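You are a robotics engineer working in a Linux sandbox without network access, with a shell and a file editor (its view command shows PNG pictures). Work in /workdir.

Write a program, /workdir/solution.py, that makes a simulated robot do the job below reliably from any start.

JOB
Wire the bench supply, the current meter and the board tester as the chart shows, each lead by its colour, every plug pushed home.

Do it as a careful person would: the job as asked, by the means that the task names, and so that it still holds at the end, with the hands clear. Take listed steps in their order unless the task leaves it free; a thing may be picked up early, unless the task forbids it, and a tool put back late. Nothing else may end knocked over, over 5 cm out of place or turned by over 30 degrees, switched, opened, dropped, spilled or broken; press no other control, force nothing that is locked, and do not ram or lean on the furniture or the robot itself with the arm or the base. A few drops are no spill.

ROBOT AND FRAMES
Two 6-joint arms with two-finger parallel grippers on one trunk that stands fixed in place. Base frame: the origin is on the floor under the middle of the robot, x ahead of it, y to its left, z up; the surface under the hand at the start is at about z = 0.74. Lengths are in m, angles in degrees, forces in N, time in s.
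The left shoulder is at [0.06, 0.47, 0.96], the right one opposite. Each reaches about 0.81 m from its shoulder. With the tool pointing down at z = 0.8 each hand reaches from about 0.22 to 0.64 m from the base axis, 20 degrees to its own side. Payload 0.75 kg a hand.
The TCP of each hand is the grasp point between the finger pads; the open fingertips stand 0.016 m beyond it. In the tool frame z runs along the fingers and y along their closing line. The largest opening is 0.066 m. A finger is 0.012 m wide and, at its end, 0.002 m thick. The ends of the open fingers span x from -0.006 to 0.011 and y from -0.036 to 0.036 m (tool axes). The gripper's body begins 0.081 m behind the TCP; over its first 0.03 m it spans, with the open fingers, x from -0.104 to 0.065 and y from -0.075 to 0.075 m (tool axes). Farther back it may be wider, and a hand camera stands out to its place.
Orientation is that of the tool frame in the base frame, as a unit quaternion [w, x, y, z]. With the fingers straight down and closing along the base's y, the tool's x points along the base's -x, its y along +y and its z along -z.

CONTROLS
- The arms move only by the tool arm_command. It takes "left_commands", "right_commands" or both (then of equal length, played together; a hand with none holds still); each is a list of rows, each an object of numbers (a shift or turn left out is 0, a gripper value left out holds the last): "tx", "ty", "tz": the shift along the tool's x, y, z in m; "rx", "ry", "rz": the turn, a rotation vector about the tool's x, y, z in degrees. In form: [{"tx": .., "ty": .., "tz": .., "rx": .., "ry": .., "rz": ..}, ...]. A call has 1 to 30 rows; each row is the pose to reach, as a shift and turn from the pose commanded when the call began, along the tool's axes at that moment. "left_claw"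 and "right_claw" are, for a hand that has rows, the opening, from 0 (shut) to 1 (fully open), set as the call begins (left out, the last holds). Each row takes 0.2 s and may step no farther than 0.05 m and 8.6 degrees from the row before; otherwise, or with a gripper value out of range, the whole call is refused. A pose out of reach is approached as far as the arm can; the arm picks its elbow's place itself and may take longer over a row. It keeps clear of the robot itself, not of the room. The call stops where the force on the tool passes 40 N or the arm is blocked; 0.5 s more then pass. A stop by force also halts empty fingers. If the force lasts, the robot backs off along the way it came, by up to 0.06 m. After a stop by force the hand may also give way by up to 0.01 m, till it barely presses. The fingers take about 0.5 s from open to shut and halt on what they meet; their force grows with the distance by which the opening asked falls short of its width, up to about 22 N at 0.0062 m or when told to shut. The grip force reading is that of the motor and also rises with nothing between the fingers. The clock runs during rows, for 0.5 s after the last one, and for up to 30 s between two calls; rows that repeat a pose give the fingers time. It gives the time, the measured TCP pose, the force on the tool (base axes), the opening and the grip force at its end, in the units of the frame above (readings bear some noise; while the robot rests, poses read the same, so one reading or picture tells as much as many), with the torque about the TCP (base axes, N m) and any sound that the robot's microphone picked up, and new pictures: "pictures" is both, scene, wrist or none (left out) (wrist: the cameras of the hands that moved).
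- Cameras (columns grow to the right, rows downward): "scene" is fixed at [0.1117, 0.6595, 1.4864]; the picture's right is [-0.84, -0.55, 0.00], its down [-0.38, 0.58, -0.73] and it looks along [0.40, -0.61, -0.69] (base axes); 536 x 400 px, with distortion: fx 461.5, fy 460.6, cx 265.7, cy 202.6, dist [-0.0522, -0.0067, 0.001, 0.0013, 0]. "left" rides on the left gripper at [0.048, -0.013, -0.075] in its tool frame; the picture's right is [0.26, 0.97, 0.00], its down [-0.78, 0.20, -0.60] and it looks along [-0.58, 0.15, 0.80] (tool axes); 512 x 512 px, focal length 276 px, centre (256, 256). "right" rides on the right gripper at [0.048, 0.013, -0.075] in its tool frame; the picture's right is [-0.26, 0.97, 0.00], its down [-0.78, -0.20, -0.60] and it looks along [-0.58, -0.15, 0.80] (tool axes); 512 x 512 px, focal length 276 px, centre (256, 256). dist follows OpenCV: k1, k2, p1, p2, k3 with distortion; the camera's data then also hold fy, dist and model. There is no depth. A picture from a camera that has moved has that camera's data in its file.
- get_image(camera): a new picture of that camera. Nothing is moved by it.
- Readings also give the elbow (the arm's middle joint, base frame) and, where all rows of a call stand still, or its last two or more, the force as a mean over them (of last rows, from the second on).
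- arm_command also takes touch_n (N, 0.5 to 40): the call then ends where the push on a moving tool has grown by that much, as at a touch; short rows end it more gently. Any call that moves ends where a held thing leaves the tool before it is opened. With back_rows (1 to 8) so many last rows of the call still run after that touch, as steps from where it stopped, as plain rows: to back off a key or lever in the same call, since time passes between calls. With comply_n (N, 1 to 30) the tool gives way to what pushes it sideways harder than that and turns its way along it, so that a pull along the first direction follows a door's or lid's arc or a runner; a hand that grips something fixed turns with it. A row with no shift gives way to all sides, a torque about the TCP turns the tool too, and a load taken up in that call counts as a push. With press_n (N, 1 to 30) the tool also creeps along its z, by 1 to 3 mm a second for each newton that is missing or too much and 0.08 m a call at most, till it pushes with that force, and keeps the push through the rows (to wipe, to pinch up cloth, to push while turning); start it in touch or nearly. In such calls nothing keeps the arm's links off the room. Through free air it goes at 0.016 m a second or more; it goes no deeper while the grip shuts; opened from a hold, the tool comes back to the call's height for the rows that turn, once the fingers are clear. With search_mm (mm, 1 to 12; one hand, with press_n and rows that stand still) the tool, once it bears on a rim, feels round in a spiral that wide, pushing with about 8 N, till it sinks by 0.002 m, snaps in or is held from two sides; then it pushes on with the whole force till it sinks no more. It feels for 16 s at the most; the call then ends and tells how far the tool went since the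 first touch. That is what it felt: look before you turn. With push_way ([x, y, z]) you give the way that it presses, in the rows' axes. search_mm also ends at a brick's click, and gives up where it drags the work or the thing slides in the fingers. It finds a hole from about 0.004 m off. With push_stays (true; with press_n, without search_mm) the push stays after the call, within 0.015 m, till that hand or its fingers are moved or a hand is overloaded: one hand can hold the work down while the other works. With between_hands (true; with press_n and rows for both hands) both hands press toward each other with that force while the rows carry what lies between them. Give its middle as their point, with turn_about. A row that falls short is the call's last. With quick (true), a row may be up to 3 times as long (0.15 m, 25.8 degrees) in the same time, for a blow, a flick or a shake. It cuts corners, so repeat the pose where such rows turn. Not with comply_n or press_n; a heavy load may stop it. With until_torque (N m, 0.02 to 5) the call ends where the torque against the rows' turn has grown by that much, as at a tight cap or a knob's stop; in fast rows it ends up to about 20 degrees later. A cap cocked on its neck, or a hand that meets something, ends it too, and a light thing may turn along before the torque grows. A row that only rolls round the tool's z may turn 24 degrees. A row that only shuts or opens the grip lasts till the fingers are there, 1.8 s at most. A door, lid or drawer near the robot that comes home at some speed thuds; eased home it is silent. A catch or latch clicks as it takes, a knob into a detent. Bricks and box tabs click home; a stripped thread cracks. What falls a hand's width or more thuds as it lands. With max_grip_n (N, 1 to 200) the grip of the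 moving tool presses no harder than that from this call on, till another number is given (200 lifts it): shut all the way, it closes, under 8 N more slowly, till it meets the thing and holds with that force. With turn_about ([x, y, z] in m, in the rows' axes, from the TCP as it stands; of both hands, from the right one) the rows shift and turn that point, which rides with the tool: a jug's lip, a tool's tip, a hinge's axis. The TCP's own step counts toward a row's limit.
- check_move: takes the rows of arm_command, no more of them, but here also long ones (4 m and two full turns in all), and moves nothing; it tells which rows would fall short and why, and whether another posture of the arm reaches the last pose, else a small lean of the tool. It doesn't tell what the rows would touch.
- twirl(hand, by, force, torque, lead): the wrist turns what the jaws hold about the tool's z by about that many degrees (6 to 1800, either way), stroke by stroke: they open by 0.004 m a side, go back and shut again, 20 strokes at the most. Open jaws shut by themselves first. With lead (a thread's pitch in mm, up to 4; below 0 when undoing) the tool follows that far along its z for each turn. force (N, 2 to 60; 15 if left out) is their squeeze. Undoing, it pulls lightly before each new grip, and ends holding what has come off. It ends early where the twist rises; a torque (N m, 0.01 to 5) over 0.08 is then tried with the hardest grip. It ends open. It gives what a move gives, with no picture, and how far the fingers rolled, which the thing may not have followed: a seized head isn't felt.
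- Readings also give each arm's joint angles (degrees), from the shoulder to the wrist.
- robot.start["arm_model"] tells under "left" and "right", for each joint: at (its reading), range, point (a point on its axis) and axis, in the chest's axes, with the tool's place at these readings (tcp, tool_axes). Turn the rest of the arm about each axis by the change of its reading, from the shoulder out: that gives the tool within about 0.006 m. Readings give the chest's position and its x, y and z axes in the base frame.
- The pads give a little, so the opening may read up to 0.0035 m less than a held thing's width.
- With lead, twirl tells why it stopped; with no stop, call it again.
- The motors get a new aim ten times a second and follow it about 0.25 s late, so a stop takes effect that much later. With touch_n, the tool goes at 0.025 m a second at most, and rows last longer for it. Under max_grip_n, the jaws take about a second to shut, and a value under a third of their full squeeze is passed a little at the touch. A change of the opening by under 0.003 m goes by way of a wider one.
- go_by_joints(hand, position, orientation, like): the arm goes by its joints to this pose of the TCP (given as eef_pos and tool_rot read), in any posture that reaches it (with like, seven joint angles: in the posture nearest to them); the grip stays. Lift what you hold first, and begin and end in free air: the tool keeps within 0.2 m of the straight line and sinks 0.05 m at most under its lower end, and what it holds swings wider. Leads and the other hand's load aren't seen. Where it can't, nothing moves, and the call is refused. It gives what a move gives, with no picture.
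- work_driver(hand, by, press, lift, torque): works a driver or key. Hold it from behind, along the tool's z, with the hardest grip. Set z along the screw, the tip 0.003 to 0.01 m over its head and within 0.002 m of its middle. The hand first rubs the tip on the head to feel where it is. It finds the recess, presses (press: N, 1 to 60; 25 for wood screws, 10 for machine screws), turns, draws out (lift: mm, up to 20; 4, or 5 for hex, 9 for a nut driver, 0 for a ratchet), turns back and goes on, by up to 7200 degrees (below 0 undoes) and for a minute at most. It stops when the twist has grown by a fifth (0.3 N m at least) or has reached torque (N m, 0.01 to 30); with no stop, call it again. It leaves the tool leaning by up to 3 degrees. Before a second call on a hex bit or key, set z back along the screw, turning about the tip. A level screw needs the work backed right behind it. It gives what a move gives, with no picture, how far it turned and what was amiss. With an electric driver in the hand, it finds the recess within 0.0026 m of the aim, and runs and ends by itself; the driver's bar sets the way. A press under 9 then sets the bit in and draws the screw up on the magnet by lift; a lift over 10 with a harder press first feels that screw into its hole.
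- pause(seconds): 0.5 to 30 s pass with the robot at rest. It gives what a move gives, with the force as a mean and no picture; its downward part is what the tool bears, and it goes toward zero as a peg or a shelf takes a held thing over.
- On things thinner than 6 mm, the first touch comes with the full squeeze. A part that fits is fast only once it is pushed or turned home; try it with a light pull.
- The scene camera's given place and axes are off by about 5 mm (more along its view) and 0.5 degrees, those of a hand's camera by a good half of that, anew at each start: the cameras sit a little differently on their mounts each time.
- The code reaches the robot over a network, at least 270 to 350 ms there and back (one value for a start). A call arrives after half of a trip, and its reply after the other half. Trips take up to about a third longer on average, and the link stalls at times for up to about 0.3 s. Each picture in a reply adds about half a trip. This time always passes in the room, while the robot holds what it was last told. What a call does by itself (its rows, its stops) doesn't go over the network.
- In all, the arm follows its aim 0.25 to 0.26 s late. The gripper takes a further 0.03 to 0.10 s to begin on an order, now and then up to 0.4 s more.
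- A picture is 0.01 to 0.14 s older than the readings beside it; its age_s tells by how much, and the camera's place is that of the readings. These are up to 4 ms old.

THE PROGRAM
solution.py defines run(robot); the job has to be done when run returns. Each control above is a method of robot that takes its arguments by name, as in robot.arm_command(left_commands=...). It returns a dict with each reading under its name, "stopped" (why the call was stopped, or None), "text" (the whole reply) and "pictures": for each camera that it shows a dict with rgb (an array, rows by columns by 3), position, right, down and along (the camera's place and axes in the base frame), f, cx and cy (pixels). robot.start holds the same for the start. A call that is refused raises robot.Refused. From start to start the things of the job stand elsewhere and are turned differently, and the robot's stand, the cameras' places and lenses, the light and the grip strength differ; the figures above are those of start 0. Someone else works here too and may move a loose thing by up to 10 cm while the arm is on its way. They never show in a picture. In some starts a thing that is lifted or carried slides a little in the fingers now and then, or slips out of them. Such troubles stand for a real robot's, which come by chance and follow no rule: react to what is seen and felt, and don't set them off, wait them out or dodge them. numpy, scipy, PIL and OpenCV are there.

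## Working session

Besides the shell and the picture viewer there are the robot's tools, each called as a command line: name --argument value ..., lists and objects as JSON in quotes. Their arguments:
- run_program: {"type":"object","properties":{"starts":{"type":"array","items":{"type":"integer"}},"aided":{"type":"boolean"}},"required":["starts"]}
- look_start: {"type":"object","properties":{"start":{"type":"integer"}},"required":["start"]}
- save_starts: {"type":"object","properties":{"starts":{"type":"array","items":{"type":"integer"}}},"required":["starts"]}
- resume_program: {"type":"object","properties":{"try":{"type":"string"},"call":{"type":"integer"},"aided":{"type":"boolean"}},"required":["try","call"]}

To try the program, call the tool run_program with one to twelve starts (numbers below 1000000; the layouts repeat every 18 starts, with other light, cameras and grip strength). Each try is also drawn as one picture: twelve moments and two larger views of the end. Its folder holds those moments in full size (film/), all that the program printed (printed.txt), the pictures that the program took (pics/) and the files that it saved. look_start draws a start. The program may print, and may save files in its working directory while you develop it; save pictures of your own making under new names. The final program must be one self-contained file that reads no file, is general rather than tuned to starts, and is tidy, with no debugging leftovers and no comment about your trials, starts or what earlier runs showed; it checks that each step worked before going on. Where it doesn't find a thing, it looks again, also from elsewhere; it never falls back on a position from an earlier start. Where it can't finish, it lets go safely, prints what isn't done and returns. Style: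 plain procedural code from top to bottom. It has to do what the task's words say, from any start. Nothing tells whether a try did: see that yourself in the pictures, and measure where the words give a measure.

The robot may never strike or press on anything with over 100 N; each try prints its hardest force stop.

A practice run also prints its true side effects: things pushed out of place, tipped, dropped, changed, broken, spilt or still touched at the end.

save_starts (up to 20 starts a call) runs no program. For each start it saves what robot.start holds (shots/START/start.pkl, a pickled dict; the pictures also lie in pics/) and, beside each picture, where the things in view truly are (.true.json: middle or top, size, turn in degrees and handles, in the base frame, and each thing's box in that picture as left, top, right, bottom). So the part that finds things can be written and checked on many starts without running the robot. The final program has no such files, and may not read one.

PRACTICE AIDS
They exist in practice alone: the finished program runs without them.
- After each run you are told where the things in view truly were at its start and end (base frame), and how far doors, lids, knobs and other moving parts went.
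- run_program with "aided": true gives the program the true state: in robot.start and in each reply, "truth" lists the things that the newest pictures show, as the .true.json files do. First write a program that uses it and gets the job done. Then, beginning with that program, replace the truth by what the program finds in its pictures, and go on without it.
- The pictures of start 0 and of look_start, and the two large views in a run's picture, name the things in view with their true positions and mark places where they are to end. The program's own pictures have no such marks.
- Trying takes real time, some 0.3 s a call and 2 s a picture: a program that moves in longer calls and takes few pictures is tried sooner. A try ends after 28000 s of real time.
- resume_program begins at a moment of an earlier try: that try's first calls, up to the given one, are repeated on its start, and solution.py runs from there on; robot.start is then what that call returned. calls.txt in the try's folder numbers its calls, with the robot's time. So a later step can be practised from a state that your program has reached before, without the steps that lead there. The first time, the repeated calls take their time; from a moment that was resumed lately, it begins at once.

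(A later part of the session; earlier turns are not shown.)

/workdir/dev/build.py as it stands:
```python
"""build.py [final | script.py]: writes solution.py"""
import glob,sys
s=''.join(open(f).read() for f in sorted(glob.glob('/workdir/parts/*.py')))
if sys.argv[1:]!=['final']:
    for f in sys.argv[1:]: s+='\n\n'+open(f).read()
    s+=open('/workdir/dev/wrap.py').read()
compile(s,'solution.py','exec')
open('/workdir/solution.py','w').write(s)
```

```bash
cd /workdir && cp -r parts /tmp/parts_029 && python3 dev/build.py final && sed -n 1,620p solution.py
```

```text
"""Wires the current meter, the bench supply and the board tester with their five leads.

The hand cameras first find the three instrument fronts, which also serve to calibrate both arms.
Each plug is then looked for, gripped, measured in the fingers, pushed into its socket and checked.
Lengths are in metres and angles in degrees unless a name or a comment says otherwise.
"""
from itertools import permutations, product
from types import SimpleNamespace

import cv2
import numpy as np
from scipy.optimize import least_squares
from scipy.spatial.transform import Rotation

MM = 0.001
HANDS = ("left", "right")
SIDE = {"left": 1, "right": -1}
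UP = np.array([0.0, 0.0, 1.0])
GREY = np.ones(3) / np.sqrt(3)

# The instruments: case colour, width of the dark panel, and each socket's lead colour and place
# (to the left of the panel's middle). The chart joins the two sockets of each colour.
BOXES = {
    "meter": ((190, 155, 50), 134 * MM, {"blue": 45 * MM, "red": 0.0, "yellow": -45 * MM}),
    "supply": ((130, 136, 139), 184 * MM, {"blue": 68 * MM, "red": 24 * MM, "black": -20 * MM, "white": -66 * MM}),
    "tester": ((62, 90, 126), 134 * MM, {"yellow": 45 * MM, "black": 0.0, "white": -45 * MM}),
}
NEAR_BOXES = {"left": ("meter", "supply"), "right": ("tester", "supply")}
PAINT = {"blue": (60, 110, 200), "red": (205, 60, 55), "yellow": (230, 200, 50), "black": (50, 50, 52),
         "white": (205, 205, 200)}
SOCKET_HEIGHT = 44 * MM
PANEL_TOP, PANEL_BOTTOM = 23.9 * MM, -17.8 * MM
RING_RADIUS = 10.6 * MM
PLATE_HALF = (10.4 * MM, 6.45 * MM)

# A plug's metal, body and boot as cross-sections in mm: place along the plug, half width, half height and
# corner cut. x points to the tip and is zero at the shoulder, which meets the panel when the plug is home.
BOOT = [(-28, 3.5, 3.5, 2), (-38, 2.25, 2.25, 1.3)]
ROUND_BODY = [(0, 5.1, 5.1, 3), (-0.8, 5.9, 5.9, 3.45), (-24.8, 5.9, 5.9, 3.45), (-27.8, 4.5, 4.5, 2.6)]
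FLAT_BODY = [(0, 6.8, 3.2, 1.1), (-1.1, 7.9, 4.3, 1.1), (-26.6, 7.9, 4.3, 1.1), (-27.7, 6.8, 3.2, 1.1)]
BANANA = [[(16, 0.8, 0.8, 0.5), (14, 2, 2, 1.2), (0, 2, 2, 1.2)], ROUND_BODY, BOOT]
BARREL = [[(10, 1.2, 1.2, 0.7), (7.8, 2.7, 2.7, 1.6), (0, 2.7, 2.7, 1.6)], ROUND_BODY, BOOT]
USB = [[(9, 5.3, 1.1, 0.4), (7.1, 6.5, 2, 0.5), (0, 6.5, 2, 0.5)], FLAT_BODY, BOOT]
PLUGS = {"black": BANANA, "red": BANANA, "white": USB, "blue": BARREL, "yellow": BANANA}
MIDDLE = np.array([-14 * MM, 0, 0])
PINCH = np.array([-11 * MM, 0, 0])
END_FOR_END = 2 * MIDDLE, np.diag([-1.0, -1.0, 1.0])
# The colour step from the surroundings into a plug; zero stands for any step.
TINT = {"red": (1.3, -0.65, -0.65), "yellow": (0.7, 0.4, -1.1), "blue": (-1.0, -0.2, 1.2),
        "black": (-0.35, -0.35, -0.35), "white": (0, 0, 0)}

# How far from the panels the loop of a plugged lead may come to lie.
APRON = 0.16

OPEN_GAP, NUDGE_GAP = 66 * MM, 14 * MM
# How hard the joints pull toward their aim, in N m a radian, and how far the aim may lead the tool.
STIFFNESS = np.array([66.0, 265.0, 227.0, 57.0, 100.0, 100.0])
LONGEST_LEAD = 0.065

# One finger as convex parts in the tool frame; y is measured outward from its pad.
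FINGER = [np.array(part) * MM for part in (
    [(7.8, 0, 16.2), (-1.6, 0, 16.2), (-25.5, 6.6, -49.8), (8.2, 1.9, 16.2), (18.5, 24, -34.8), (-1.6, 2, 16.2),
     (-14, 26, -45), (16, 7, -35)],
    [(x, y, z) for x, z in ((17, -35), (22, -40), (25, -46), (24.5, -53), (19, -60), (-25, -50), (-23, -58))
     for y in (6.8, 40)],
    [(x, y, z) for x in (-18, 19) for y in (7.5, 40) for z in (-59, -76)])]
# The rest of the hand, and the robot's own deck, as ranges of x, y and z in mm.
HAND_BLOCKS = [((-25, 25), (-75, 75), (-99, -71)), ((25, 66), (-26, 26), (-111, -66)),
               ((-104, 25), (-50, 50), (-160, -88))]
DECK = ((-100, 175), (-700, 700), (700, 837))

# Looks at the fronts that calibrate an arm: the instrument (None for the one on the arm's side), how far the tool
# is aside of its middle, back from it and above it, and the tool's heading and pitch.
CLOSE_LOOKS = [("supply", 0.04, 0.12, 0.06, 30, 15), ("supply", 0.05, 0.07, 0.025, 0, 30),
               ("supply", 0, 0.08, 0.03, -45, 30), (None, 0, 0.1, 0.08, -75, 10), (None, 0, 0.06, 0.02, 0, 30),
               (None, 0, 0.07, 0.06, 0, 0), (None, 0, 0.09, 0.05, 55, 20)]

# The part of the table that is searched: its corner and its size in cells of 1 mm.
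AREA_CORNER, AREA_CELLS = np.array([0.17, -0.6]), (450, 1200)
# Places over the table to look from (x, y, height, heading); each round is tried only while a plug is missing.
SURVEY_SPOTS = [[(0.25, 0.26, 0.19, 0), (0.25, 0.05, 0.19, 0), (0.25, -0.05, 0.19, 0), (0.25, -0.26, 0.19, 0)],
                [(0.39, y, 0.15, 0) for y in (0.36, 0.2, 0.06, -0.06, -0.2, -0.34)],
                [(0.27, y, 0.16, -90 * np.sign(y)) for y in (0.42, 0.26, 0.1, -0.1, -0.26, -0.42)]]


# ---------------------------------------------------------------- poses and arm geometry

def turn(vector):
    """The rotation matrix of a rotation vector in degrees."""
    return cv2.Rodrigues(np.radians(np.asarray(vector, float)))[0]


def turn_between(a, b):
    """The rotation vector, along the axes of a, that turns a into b."""
    return Rotation.from_matrix(a.T @ b).as_rotvec(degrees=True)


def about_z(angle):
    c, s = np.cos(np.radians(angle)), np.sin(np.radians(angle))
    return np.array([[c, -s, 0], [s, c, 0], [0, 0, 1]])


def about_y(angle):
    c, s = np.cos(np.radians(angle)), np.sin(np.radians(angle))
    return np.array([[c, 0, s], [0, 1, 0], [-s, 0, c]])


def compose(a, b):
    """Poses are pairs of position and axes; this gives pose b, known in the frame of a, in the outer frame."""
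    return a[0] + a[1] @ b[0], a[1] @ b[1]


def invert(a):
    return -a[1].T @ a[0], a[1].T


def place(pose, points):
    return points @ pose[1].T + pose[0]


def shifted(pose, shift):
    """The pose moved along its own axes."""
    return pose[0] + pose[1] @ shift, pose[1]


def heading(axes):
    return np.degrees(np.arctan2(axes[1, 0], axes[0, 0]))


def tool_axes(yaw, pitch, roll=0):
    """Fingers down, leaning forward by pitch, rolled about the forward line, which points along yaw."""
    return about_z(yaw) @ turn([roll, 0, 0]) @ about_y(-pitch) @ np.diag([-1.0, 1.0, -1.0])


def arm_chain(hand, joints):
    """A point on each joint's axis, the axes, and the tool pose."""
    sign = -SIDE[hand]
    waist = about_z(sign * joints[0])
    upper = waist @ about_y(joints[1])
    fore = upper @ about_y(joints[2])
    rolled = fore @ about_z(sign * joints[3])
    tool = rolled @ about_y(joints[4]) @ about_z(sign * joints[5])
    shoulder = np.array([0.06, 0.47 * SIDE[hand], 0.96])
    elbow = shoulder + upper @ [0.06, 0, 0.3]
    wrist = elbow + 0.3 * fore[:, 2]
    tcp = wrist + 0.2 * tool[:, 2]
    axes = [sign * UP, waist[:, 1], waist[:, 1], sign * fore[:, 2], rolled[:, 1], sign * tool[:, 2]]
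    return np.array([shoulder, shoulder, elbow, wrist, wrist, tcp]), np.array(axes), (tcp, tool)


def forward(hand, joints):
    return arm_chain(hand, joints)[2]


def inverse(hand, pose):
    """The joint angles for a tool pose; beyond reach, those of the stretched arm."""
    sign = -SIDE[hand]
    wrist = pose[0] - 0.2 * pose[1][:, 2] - [0.06, 0.47 * SIDE[hand], 0.96]
    upper, offset = np.hypot(0.06, 0.3), np.arctan2(0.06, 0.3)
    bend = np.arccos(np.clip((wrist @ wrist - upper ** 2 - 0.09) / (0.6 * upper), -1, 1))
    lean = np.arctan2(np.hypot(*wrist[:2]), wrist[2]) - np.arctan2(0.3 * np.sin(bend), upper + 0.3 * np.cos(bend))
    waist = np.arctan2(wrist[1], wrist[0])
    m = (about_z(np.degrees(waist)) @ about_y(np.degrees(lean + bend))).T @ pose[1]
    return np.degrees([sign * waist, lean - offset, bend + offset, sign * np.arctan2(m[1, 2], m[0, 2]),
                       np.arccos(np.clip(m[2, 2], -1, 1)), sign * np.arctan2(m[2, 1], -m[2, 0])])


def read_pose(reply, hand):
    w, x, y, z = reply[hand + "_tool_rot"]
    return np.array(reply[hand + "_eef_pos"], float), Rotation.from_quat([x, y, z, w]).as_matrix()


# ---------------------------------------------------------------- pictures and edges

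def project(view, points):
    """Pixels of points that are given in the camera's frame."""
    return points[..., :2] / np.maximum(points[..., 2:], 0.002) * view.focal + view.centre


def sample(image, pixels):
    grid = np.asarray(pixels, np.float32).reshape(len(pixels), -1, 2)
    values = cv2.remap(image, grid, None, cv2.INTER_LINEAR, borderValue=0)
    return values.reshape(pixels.shape[:-1] + image.shape[2:])


def fill_hull(mask, pixels, value):
    hull = cv2.convexHull(np.round(np.clip(pixels, -4000, 4000) * 8).astype(np.int32))
    cv2.fillConvexPoly(mask, hull, value, shift=3)


def finger_parts(gap, parts=FINGER):
    return [(part + [0, gap / 2, 0]) * [1, side, 1] for side in (-1, 1) for part in parts]


def clear_of_fingers(view, mount):
    """For each pixel, how many pixels it lies from the fingers and the picture's border."""
    mask = np.zeros(view.image.shape[:2], np.uint8)
    mask[1:-1, 1:-1] = 1
    for part in finger_parts(view.gap):
        fill_hull(mask, project(view, place(invert(mount), part)), 0)
    return cv2.distanceTransform(mask, cv2.DIST_L2, 3)


def segment(a, b, spacing, contrast):
    """Outline points from a to b: rows of point, direction and the colour step from left to right."""
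    a, b = np.asarray(a, float), np.asarray(b, float)
    length = np.linalg.norm(b - a)
    count = max(1, int(round(length / spacing)))
    points = a + np.outer((np.arange(count) + 0.5) / count, b - a)
    return np.c_[points, np.tile(np.r_[(b - a) / length, contrast], (count, 1))]


def find_edges(view, local, outline, reach):
    """Looks across each outline point for its edge; local is the outline's pose in the camera's frame."""
    if not len(outline):
        return SimpleNamespace(points=np.zeros((0, 3)), pixels=np.zeros((0, 2)), across=np.zeros((0, 2)), weight=[])
    points = place(local, outline[:, :3])
    pixels = project(view, points)
    along = project(view, points + 1e-4 * outline[:, 3:6] @ local[1].T) - pixels
    along /= np.maximum(np.linalg.norm(along, axis=1, keepdims=True), 1e-9)
    across = along[:, ::-1] * [-1, 1]
    steps = np.arange(-reach - 1, reach + 1.1, 0.5)
    line = pixels[:, None] + steps[:, None] * across[:, None]
    profile = sum(sample(view.image, line + k * along[:, None]) for k in (-1, 0, 1)) / 3
    slope = profile[:, 2:] - profile[:, :-2]
    strength = np.where(outline[:, 6:].any(axis=1)[:, None], np.einsum("nsc,nc->ns", slope, outline[:, 6:]),
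                        np.linalg.norm(slope, axis=2))
    before, peak, after = strength[:, :-2], strength[:, 1:-1], strength[:, 2:]
    rating = np.where((peak >= before) & (peak > after), peak, 0) / (1 + (steps[2:-2] / reach) ** 2 * 2)
    best = np.arange(len(outline)), rating.argmax(axis=1)
    before, peak, after = before[best], peak[best], after[best]
    offset = steps[2:-2][best[1]] + 0.25 * (before - after) / np.minimum(before - 2 * peak + after, -1e-6)
    found = pixels + np.clip(offset, -reach, reach)[:, None] * across
    visible = (points[:, 2] > 0.02) & (np.minimum(sample(view.clear, pixels), sample(view.clear, found)) > 2.5)
    weight = np.where(rating[best] > 0, np.clip((peak - 3) / 12, 0, 1), 0)
    return SimpleNamespace(points=outline[visible, :3], pixels=found[visible], across=across[visible],
                           weight=weight[visible])


def edge_errors(view, local, edges):
    return np.sum((project(view, place(local, edges.points)) - edges.pixels) * edges.across, axis=1)


def fit_pose(views, cameras, pose, outline_of, spread, reaches, prior=None):
    """Moves a pose till its outline lies on the edges of the pictures.

    spread tells how far it may stray from the prior pose: three shifts in mm and three turns, along
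    the prior's axes. Gives the pose, its covariance, the number of outline points in view, and the
    share of them that lie on an edge.
    """
    prior = prior or pose
    spread = np.asarray(spread, float)
    to_cameras = [invert(camera) for camera in cameras]

    def moved(x):
        return compose(prior, (x[:3] * MM, turn(x[3:])))

    def errors(x):
        trial = moved(x)
        return np.concatenate([edge_errors(v, compose(c, trial), e) for v, c, e in zip(views, to_cameras, edges)])

    x = np.r_[prior[1].T @ (pose[0] - prior[0]) / MM, turn_between(prior[1], pose[1])]
    for reach in reaches:
        local = [compose(c, moved(x)) for c in to_cameras]
        edges = [find_edges(v, p, outline_of(v, p), reach) for v, p in zip(views, local)]
        weight = np.concatenate([e.weight for e in edges])
        if len(weight) < 8:
            return SimpleNamespace(pose=moved(x), covariance=np.diag(spread ** 2), count=0, share=0.0)
        slopes = (np.array([errors(x + 0.01 * step) for step in np.eye(6)]) - errors(x)).T / 0.01
        for scale in (reach, reach / 2, reach / 3):
            error = errors(x)
            trust = weight / (1 + (error / max(scale, 0.7)) ** 2) ** 2
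            covariance = np.linalg.inv(slopes.T @ (slopes * trust[:, None]) + np.diag(spread ** -2))
            x = x - covariance @ (slopes.T @ (trust * error) + x / spread ** 2)
    share = float(np.mean(weight * (np.abs(errors(x)) < 1)))
    return SimpleNamespace(pose=moved(x), covariance=covariance, count=len(weight), share=share)


# ---------------------------------------------------------------- calibration on the instrument fronts

def true_pose(arm, joints):
    """Where the tool really is at these joint readings."""
    position, axes = forward(arm.hand, joints + arm.offsets)
    return position + arm.shift, axes


def joints_for(arm, pose):
    """The joint readings at which the tool really has this pose."""
    return inverse(arm.hand, (pose[0] - arm.shift, pose[1])) - arm.offsets


def camera_of(job, view):
    arm = job.arms[view.hand]
    return compose(true_pose(arm, view.joints), arm.mount)


def view_of(job, reply, hand):
    """A hand camera's picture, brightened where it is dim, with what is needed to measure in it."""
    picture = reply["pictures"][hand]
    image = np.array(picture["rgb"], np.float32)
    image *= np.clip(195 / (np.percentile(image[::4, ::4], 85) + 1), 1, 1.5)
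    view = SimpleNamespace(hand=hand, image=image, focal=picture["f"], gap=reply[hand + "_finger_gap"],
                           centre=np.array([picture["cx"], picture["cy"]]) - 0.5,
                           joints=inverse(hand, read_pose(reply, hand)))
    view.clear = clear_of_fingers(view, job.arms[hand].mount)
    return view


def finger_outline(view, _):
    rows = []
    for side in (-1, 1):
        blade = (FINGER[0] + [0, view.gap / 2, 0]) * [1, side, 1]
        for a, b, begin, end, spacing in ((0, 1, 0.2, 0.8, 0.4), (1, 2, 0.04, 0.85, 1.5), (4, 3, 0.45, 0.95, 1.5)):
            span = blade[b] - blade[a]
            rows.append(segment(blade[a] + begin * span, blade[a] + end * span, spacing * MM, side * GREY))
    return np.vstack(rows)
< truncated lines 317-322 >
...whole}) for view in views]
    fit = fit_pose(bare, [(np.zeros(3), np.eye(3))] * len(views), invert(arm.mount), finger_outline,
                   (4, 4, 4, 0.3, 0.3, 0.3), (24, 16, 10, 6, 3, 2), invert(arm.given_mount))
    if fit.share > 0.4:
        arm.mount = invert(fit.pose)
    for view in views:
        view.clear = clear_of_fingers(view, arm.mount)
    return fit.share > 0.4


def front_outline(name):
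    """The borders of an instrument's panel and sockets; x points into the case, y left, z up."""
    colour, width, sockets = BOXES[name]
    step = np.subtract(PAINT["black"], colour)
    step, half = step / np.linalg.norm(step), width / 2 - 3 * MM
    rows = [segment((0, half, PANEL_TOP), (0, -half, PANEL_TOP), 5 * MM, step),
            segment((0, -half, PANEL_BOTTOM), (0, half, PANEL_BOTTOM), 5 * MM, step)]
    for lead, y in sockets.items():
        if lead == "white":
            corners = np.array([(0, 1, 1), (0, -1, 1), (0, -1, -1), (0, 1, -1)]) * (0, *PLATE_HALF)
        else:
            angle = np.linspace(0, 2 * np.pi, 28, endpoint=False)
            corners = RING_RADIUS * 1.006 * np.c_[0 * angle, np.cos(angle), np.sin(angle)]
        corners = corners + (-0.3 * MM, y, 0)
        for a, b in zip(corners, np.roll(corners, -1, axis=0)):
            rows.append(segment(0.85 * a + 0.15 * b, 0.15 * a + 0.85 * b, 2 * MM, GREY))
    return np.vstack(rows)


def match_front(view, camera, name, pose, margin):
    """Slides a drawing of the front over the picture, within its plane; gives the two best matches and their poses."""
    colour, width, sockets = BOXES[name]
    cell = 1.5 * MM

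    def grid(wide, high):
        columns, rows = int((width / 2 + wide) / cell), int(high / cell)
        return np.meshgrid(np.arange(-columns, columns + 1) * cell, np.arange(-36 - rows, 19 + rows) * cell)

    def sums(a, b):
        return cv2.matchTemplate(a, b, cv2.TM_CCORR)

    y, z = grid(0, 0)
    drawing = np.where(((z > PANEL_BOTTOM) & (z < PANEL_TOP))[..., None], PAINT["black"], colour).astype(np.float32)
    drawing[z < -SOCKET_HEIGHT] = PAINT["white"]
    for lead, middle in sockets.items():
        plate = (abs(y - middle) < PLATE_HALF[0]) & (abs(z) < PLATE_HALF[1])
        drawing[plate if lead == "white" else np.hypot(y - middle, z) < RING_RADIUS] = PAINT[lead]
    y, z = grid(*margin)
    pixels = project(view, place(compose(invert(camera), pose), np.dstack([0 * y, y, z])))
    seen = np.repeat((sample(view.clear, pixels) > 1)[..., None], 3, axis=2).astype(np.float32)
    image, drawing = np.log(sample(view.image, pixels) / 90 + 0.1) * seen, np.log(drawing / 90 + 0.1)
    ones = np.ones_like(drawing)
    count, of_image, of_drawing = np.maximum(sums(seen, ones), 1), sums(image, ones), sums(seen, drawing)
    scatter = (sums(image ** 2, ones) - of_image ** 2 / count) * (sums(seen, drawing ** 2) - of_drawing ** 2 / count)
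    match = (sums(image, drawing) - of_image * of_drawing / count) / np.sqrt(np.maximum(scatter, 1))
    match *= np.clip((count / ones.size - 0.2) / 0.25, 0, 1) * (0.8 + 0.2 * count / ones.size)
    peaks = np.argwhere(match == cv2.dilate(match, np.ones((13, 13))))
    peaks = peaks[np.argsort(-match[tuple(peaks.T)])[:2]]
    places = (peaks - (np.array(match.shape) - 1) / 2) * cell
    return [(float(match[tuple(peak)]), shifted(pose, [0, left, rise])) for peak, (rise, left) in zip(peaks, places)]


def case_seen(view, camera, name, pose):
    """Whether the strip below a panel at this pose has this instrument's colour rather than another one's."""
    strip = np.linspace(-0.45, 0.45, 40)[:, None] * (0, BOXES[name][1], 0) + (PANEL_BOTTOM - 3 * MM) * UP
    pixels = project(view, place(compose(invert(camera), pose), strip))
    hues = np.array([np.divide(box[0], np.linalg.norm(box[0])) for box in BOXES.values()])
    votes = (sample(view.image, pixels)[sample(view.clear, pixels) > 1] @ hues.T).argmax(axis=1)
    return np.sum(votes == list(BOXES).index(name)) >= len(votes) / 2


def times_sighted(job, hand, name):
    return sum((sighting.hand, sighting.name) == (hand, name) for sighting in job.sightings)


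def sight_box(job, view, name):
    """Notes where the picture shows this instrument's front; the less is known of it, the wider the search."""
    camera, outline, familiar = camera_of(job, view), front_outline(name), times_sighted(job, view.hand, name) > 3
    if familiar:
        guesses, margin, spread = [job.boxes[name]], (0.015, 0.015), (15, 10, 10, 3, 3, 3)
    elif name in job.boxes:
        guesses = [compose(job.boxes[name], ((x, 0, 0), turn([roll, 0, yaw])))
                   for x in (-0.02, 0, 0.02) for roll in (-5, 0, 5) for yaw in (-6, 0, 6)]
        margin, spread = (0.06, 0.04), (20, 15, 15, 4, 4, 4)
    elif name in NEAR_BOXES[view.hand]:
        guesses = [(np.array([x, camera[0][1], job.table + SOCKET_HEIGHT]), turn([roll, 0, yaw]))
                   for x in np.arange(0.40, 0.65, 0.03) for roll in (-5, 0, 5) for yaw in (-12, 0, 12)]
        margin, spread = (0.4, 0.04), (30, 20, 20, 4, 4, 8)
    else:
        return
    peaks, tried = [peak for guess in guesses for peak in match_front(view, camera, name, guess, margin)], []
    for match, pose in sorted(peaks, key=lambda peak: -peak[0]):
        distance = np.linalg.norm(pose[0] - camera[0])
        ray = (pose[0] - camera[0]) / distance
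        if match < 0.5 or len(tried) == 3:
            return
        if distance < 0.45 and pose[1][:, 0] @ ray > 0.4 and all(np.linalg.norm(ray - old) > 0.03 for old in tried):
            tried.append(ray)
            fit = fit_pose([view], [camera], pose, lambda *_: outline, spread, (6, 4, 3, 2, 2))
            if (fit.share > (0.65 if familiar else 0.75) and fit.count > 0.4 * len(outline)
                    and case_seen(view, camera, name, fit.pose)):
                weight = np.linalg.cholesky(np.linalg.inv(0.3 * fit.covariance + np.diag([0.04] * 3 + [0.005] * 3))).T
                job.sightings.append(SimpleNamespace(hand=view.hand, joints=view.joints, name=name, weight=weight,
                                                     local=compose(invert(camera), fit.pose)))
                job.boxes.setdefault(name, (fit.pose[0], about_z(heading(fit.pose[1]))))
                return


def calibrate(job):
    """Fits the joint offsets of both arms and the places of the instruments to all sightings."""
    names = list(job.boxes)
    arms = [job.arms[hand] for hand in HANDS]

    def adopt(x):
        for arm, values in zip(arms, x[:18].reshape(2, 9)):
            arm.offsets, arm.shift = values[:6], values[6:] * MM
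        job.table = x[18] * MM
        for name, (ahead, left, yaw) in zip(names, x[19:].reshape(-1, 3)):
            job.boxes[name] = np.array([ahead * MM, left * MM, job.table + SOCKET_HEIGHT]), about_z(yaw)

    def errors(x):
        adopt(x)
        seen = [compose(invert(job.boxes[s.name]), compose(camera_of(job, s), s.local)) for s in job.sightings]
        slips = np.c_[[pose[0] / MM for pose in seen],
                      Rotation.from_matrix([pose[1] for pose in seen]).as_rotvec(degrees=True)]
        return np.r_[np.einsum("nij,nj->ni", [s.weight for s in job.sightings], slips).ravel(),
                     x[:18] / np.tile([1, 0.5, 0.5, 3, 2, 3, 3, 3, 3], 2), (x[18] - 740) / 2]

    if job.sightings:
        start = np.concatenate([np.r_[arm.offsets, arm.shift / MM] for arm in arms] + [[job.table / MM]]
                               + [np.r_[job.boxes[n][0][:2] / MM, heading(job.boxes[n][1])] for n in names])
        adopt(least_squares(errors, start, loss="soft_l1", f_scale=2, max_nfev=15).x)


def learn_from(job, view):
    for name in BOXES:
        sight_box(job, view, name)
    calibrate(job)


def new_job(robot):
    job = SimpleNamespace(robot=robot, reply=robot.start, arms={}, boxes={}, sightings=[], table=0.74,
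                          filled=set(), snapped=set(), home=set(), lying={lead: [] for lead in PLUGS}, mistaken=[],
                          clutter=np.full(AREA_CELLS, 0.3, np.float32), busy=None, snaps=0)
    for hand in HANDS:
        picture = robot.start["pictures"][hand]
        axes = Rotation.from_matrix(np.c_[picture["right"], picture["down"], picture["along"]]).as_matrix()
        pose = read_pose(robot.start, hand)
        mount = compose(invert(pose), (np.array(picture["position"], float), axes))
        job.arms[hand] = SimpleNamespace(hand=hand, aim=inverse(hand, pose), aim_known=False, mount=mount,
                                         given_mount=mount, offsets=np.zeros(6), shift=np.zeros(3), held=None)
    return job


# ---------------------------------------------------------------- moving

def joints_now(job, hand):
    return inverse(hand, read_pose(job.reply, hand))


def pose_now(job, hand):
    return true_pose(job.arms[hand], joints_now(job, hand))


def gap_now(job, hand):
    return job.reply[hand + "_finger_gap"]


def reachable(joints, leeway=0):
    """Inside the joint ranges, and away from the stretched elbow and the straight wrist."""
    return bool(np.all(joints >= np.subtract((-170, -95, 31, -150, 10, -168), leeway))
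                and np.all(joints <= np.add((170, 63, 168, 150, 119, 168), leeway)))


def with_position(hand, joints, position):
    """The same wrist angles, with the first three joints changed so that the tool is at position."""
    joints = joints.copy()
    for _ in range(4):
        points, axes, pose = arm_chain(hand, joints)
        step = np.linalg.lstsq(np.cross(axes[:3], pose[0] - points[:3]).T, position - pose[0], rcond=None)[0]
        joints[:3] += np.clip(np.degrees(step), -15, 15)
    return joints


def glide(hand, start, goal, stride=0.035):
    """Joint angles for the rows of a straight, eased move; the wrist joints turn evenly."""
    begin, end = forward(hand, start), forward(hand, goal)
    sweep = max(np.linalg.norm(turn_between(begin[1], end[1])), np.abs(goal - start).max())
    count = int(np.ceil(1.3 * max(np.linalg.norm(end[0] - begin[0]) / stride, sweep / 6, 0.1)))
    shares = np.arange(1, count + 1) / count
    shares -= 0.3 * np.sin(2 * np.pi * shares) / (2 * np.pi)
    return [with_position(hand, start + share * (goal - start), begin[0] + share * (end[0] - begin[0]))
            for share in shares]


def take_aim(job, hand):
    """Rows count from the last command, which is unknown at first and after a stop: this sets a known one."""
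    arm, now = job.arms[hand], joints_now(job, hand)
    aim = now + np.mean(slack(hand, now), axis=0)
    position, axes = forward(hand, aim)
    x, y, z, w = Rotation.from_matrix(axes).as_quat()
    try:
        job.reply = job.robot.go_by_joints(hand=hand, position=position.tolist(), orientation=[w, x, y, z],
                                           like=job.reply[hand + "_joint angles"])
        arm.aim, arm.aim_known = aim, not job.reply["stopped"]
    except job.robot.Refused:
        arm.aim = now


def send(job, hand, path, gap=None, picture=False):
    """Plays the rows that lead through these joint angles; tells whether they ran to their end."""
    arm = job.arms[hand]
    if not arm.aim_known:
        take_aim(job, hand)
    poses = [forward(hand, arm.aim)]
    for joints in path:
        pose, last = forward(hand, joints), poses[-1]
        shift, twist = pose[0] - last[0], turn_between(last[1], pose[1])
        count = int(max(np.linalg.norm(shift) / 0.045, np.linalg.norm(twist) / 8)) + 1
        poses += [(last[0] + shift * k / count, last[1] @ turn(twist * k / count)) for k in range(1, count + 1)]
    while len(poses) > 1:
        origin, rows = poses[0], []
        for position, axes in poses[1:31]:
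            twist = turn_between(origin[1], axes)
            rows.append(dict(zip(("tx", "ty", "tz", "rx", "ry", "rz"),
                                 np.r_[origin[1].T @ (position - origin[0]), twist].tolist())))
            if np.linalg.norm(twist) > 120:
                break
        poses = poses[len(rows):]
        order = {hand + "_commands": rows, "pictures": "wrist" if picture and len(poses) == 1 else "none"}
        if gap is not None:
            order[hand + "_claw"] = min(1.0, gap / OPEN_GAP)
        try:
            job.reply = job.robot.arm_command(**order)
        except job.robot.Refused as refusal:
            print("A move was refused:", refusal)
            job.reply = dict(job.reply, stopped="refused", heard=None)
        job.snaps += "snap" in str(job.reply.get("heard"))
        if job.reply["stopped"]:
            arm.aim, arm.aim_known = joints_now(job, hand), False
            return False
    arm.aim = path[-1]
    return True


def slack(hand, joints):
    """By how much each joint's aim must differ from its angle to turn it down, and to turn it up."""
    points = arm_chain(hand, joints)[0]
    reach = np.linalg.norm((points[3] - points[0])[:2])
    return (np.array([-0.08, 0.3 - 4.3 * reach, -0.65, -0.15, -0.1, -0.15]),
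            np.array([0.06, 0.15 - 1.15 * reach, -0.08, 0.15, 0.1, 0.15]))


def aim_for(job, hand, goal):
    """The joint angles to command so that the joints, with their weight and friction, come to rest at goal."""
    now = joints_now(job, hand)
    down, up = slack(hand, goal)
    lead = np.clip(job.arms[hand].aim - now, down - 0.5, up + 0.4)
    lead = np.where(np.abs(goal - now) > 2, (down + up) / 2, lead)
    lead = np.where(goal > now + 0.02, np.maximum(lead, up), lead)
    return goal + np.where(goal < now - 0.02, np.minimum(lead, down), lead)


def arrived(job, hand, pose):
    """An arm that falls short of a pose also leaves its command there."""
    arm = job.arms[hand]
    arm.aim_known &= bool(np.linalg.norm(pose_now(job, hand)[0] - pose[0]) < 0.015)
    return arm.aim_known


def go(job, hand, pose, gap=None, picture=False, stride=0.035):
    """A straight move to a true pose of the tool; tells whether it got there."""
    arm = job.arms[hand]
    path = glide(hand, arm.aim, aim_for(job, hand, joints_for(arm, pose)), stride)
    return send(job, hand, path + path[-1:] * 2, gap, picture) and arrived(job, hand, pose)


def set_gap(job, hand, gap):
    if not job.arms[hand].aim_known:
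        take_aim(job, hand)
    return send(job, hand, [job.arms[hand].aim] * 4, gap)


def settle(job, hand, position, tolerance):
    """Nudges the first three joints till the tool is at position; tells whether nothing stopped them."""
    arm = job.arms[hand]
    for _ in range(4):
        if np.linalg.norm(pose_now(job, hand)[0] - position) < tolerance:
            break
        goal = with_position(hand, joints_now(job, hand) + arm.offsets, position - arm.shift) - arm.offsets
        if not send(job, hand, [np.r_[aim_for(job, hand, goal)[:3], arm.aim[3:]]] * 2):
            return False
    return True


def look(job, hand):
    """The newest picture of this hand's camera; one is taken if the last reply holds none."""
    if hand not in job.reply.get("pictures", {}):
        send(job, hand, [job.arms[hand].aim], picture=True)
```

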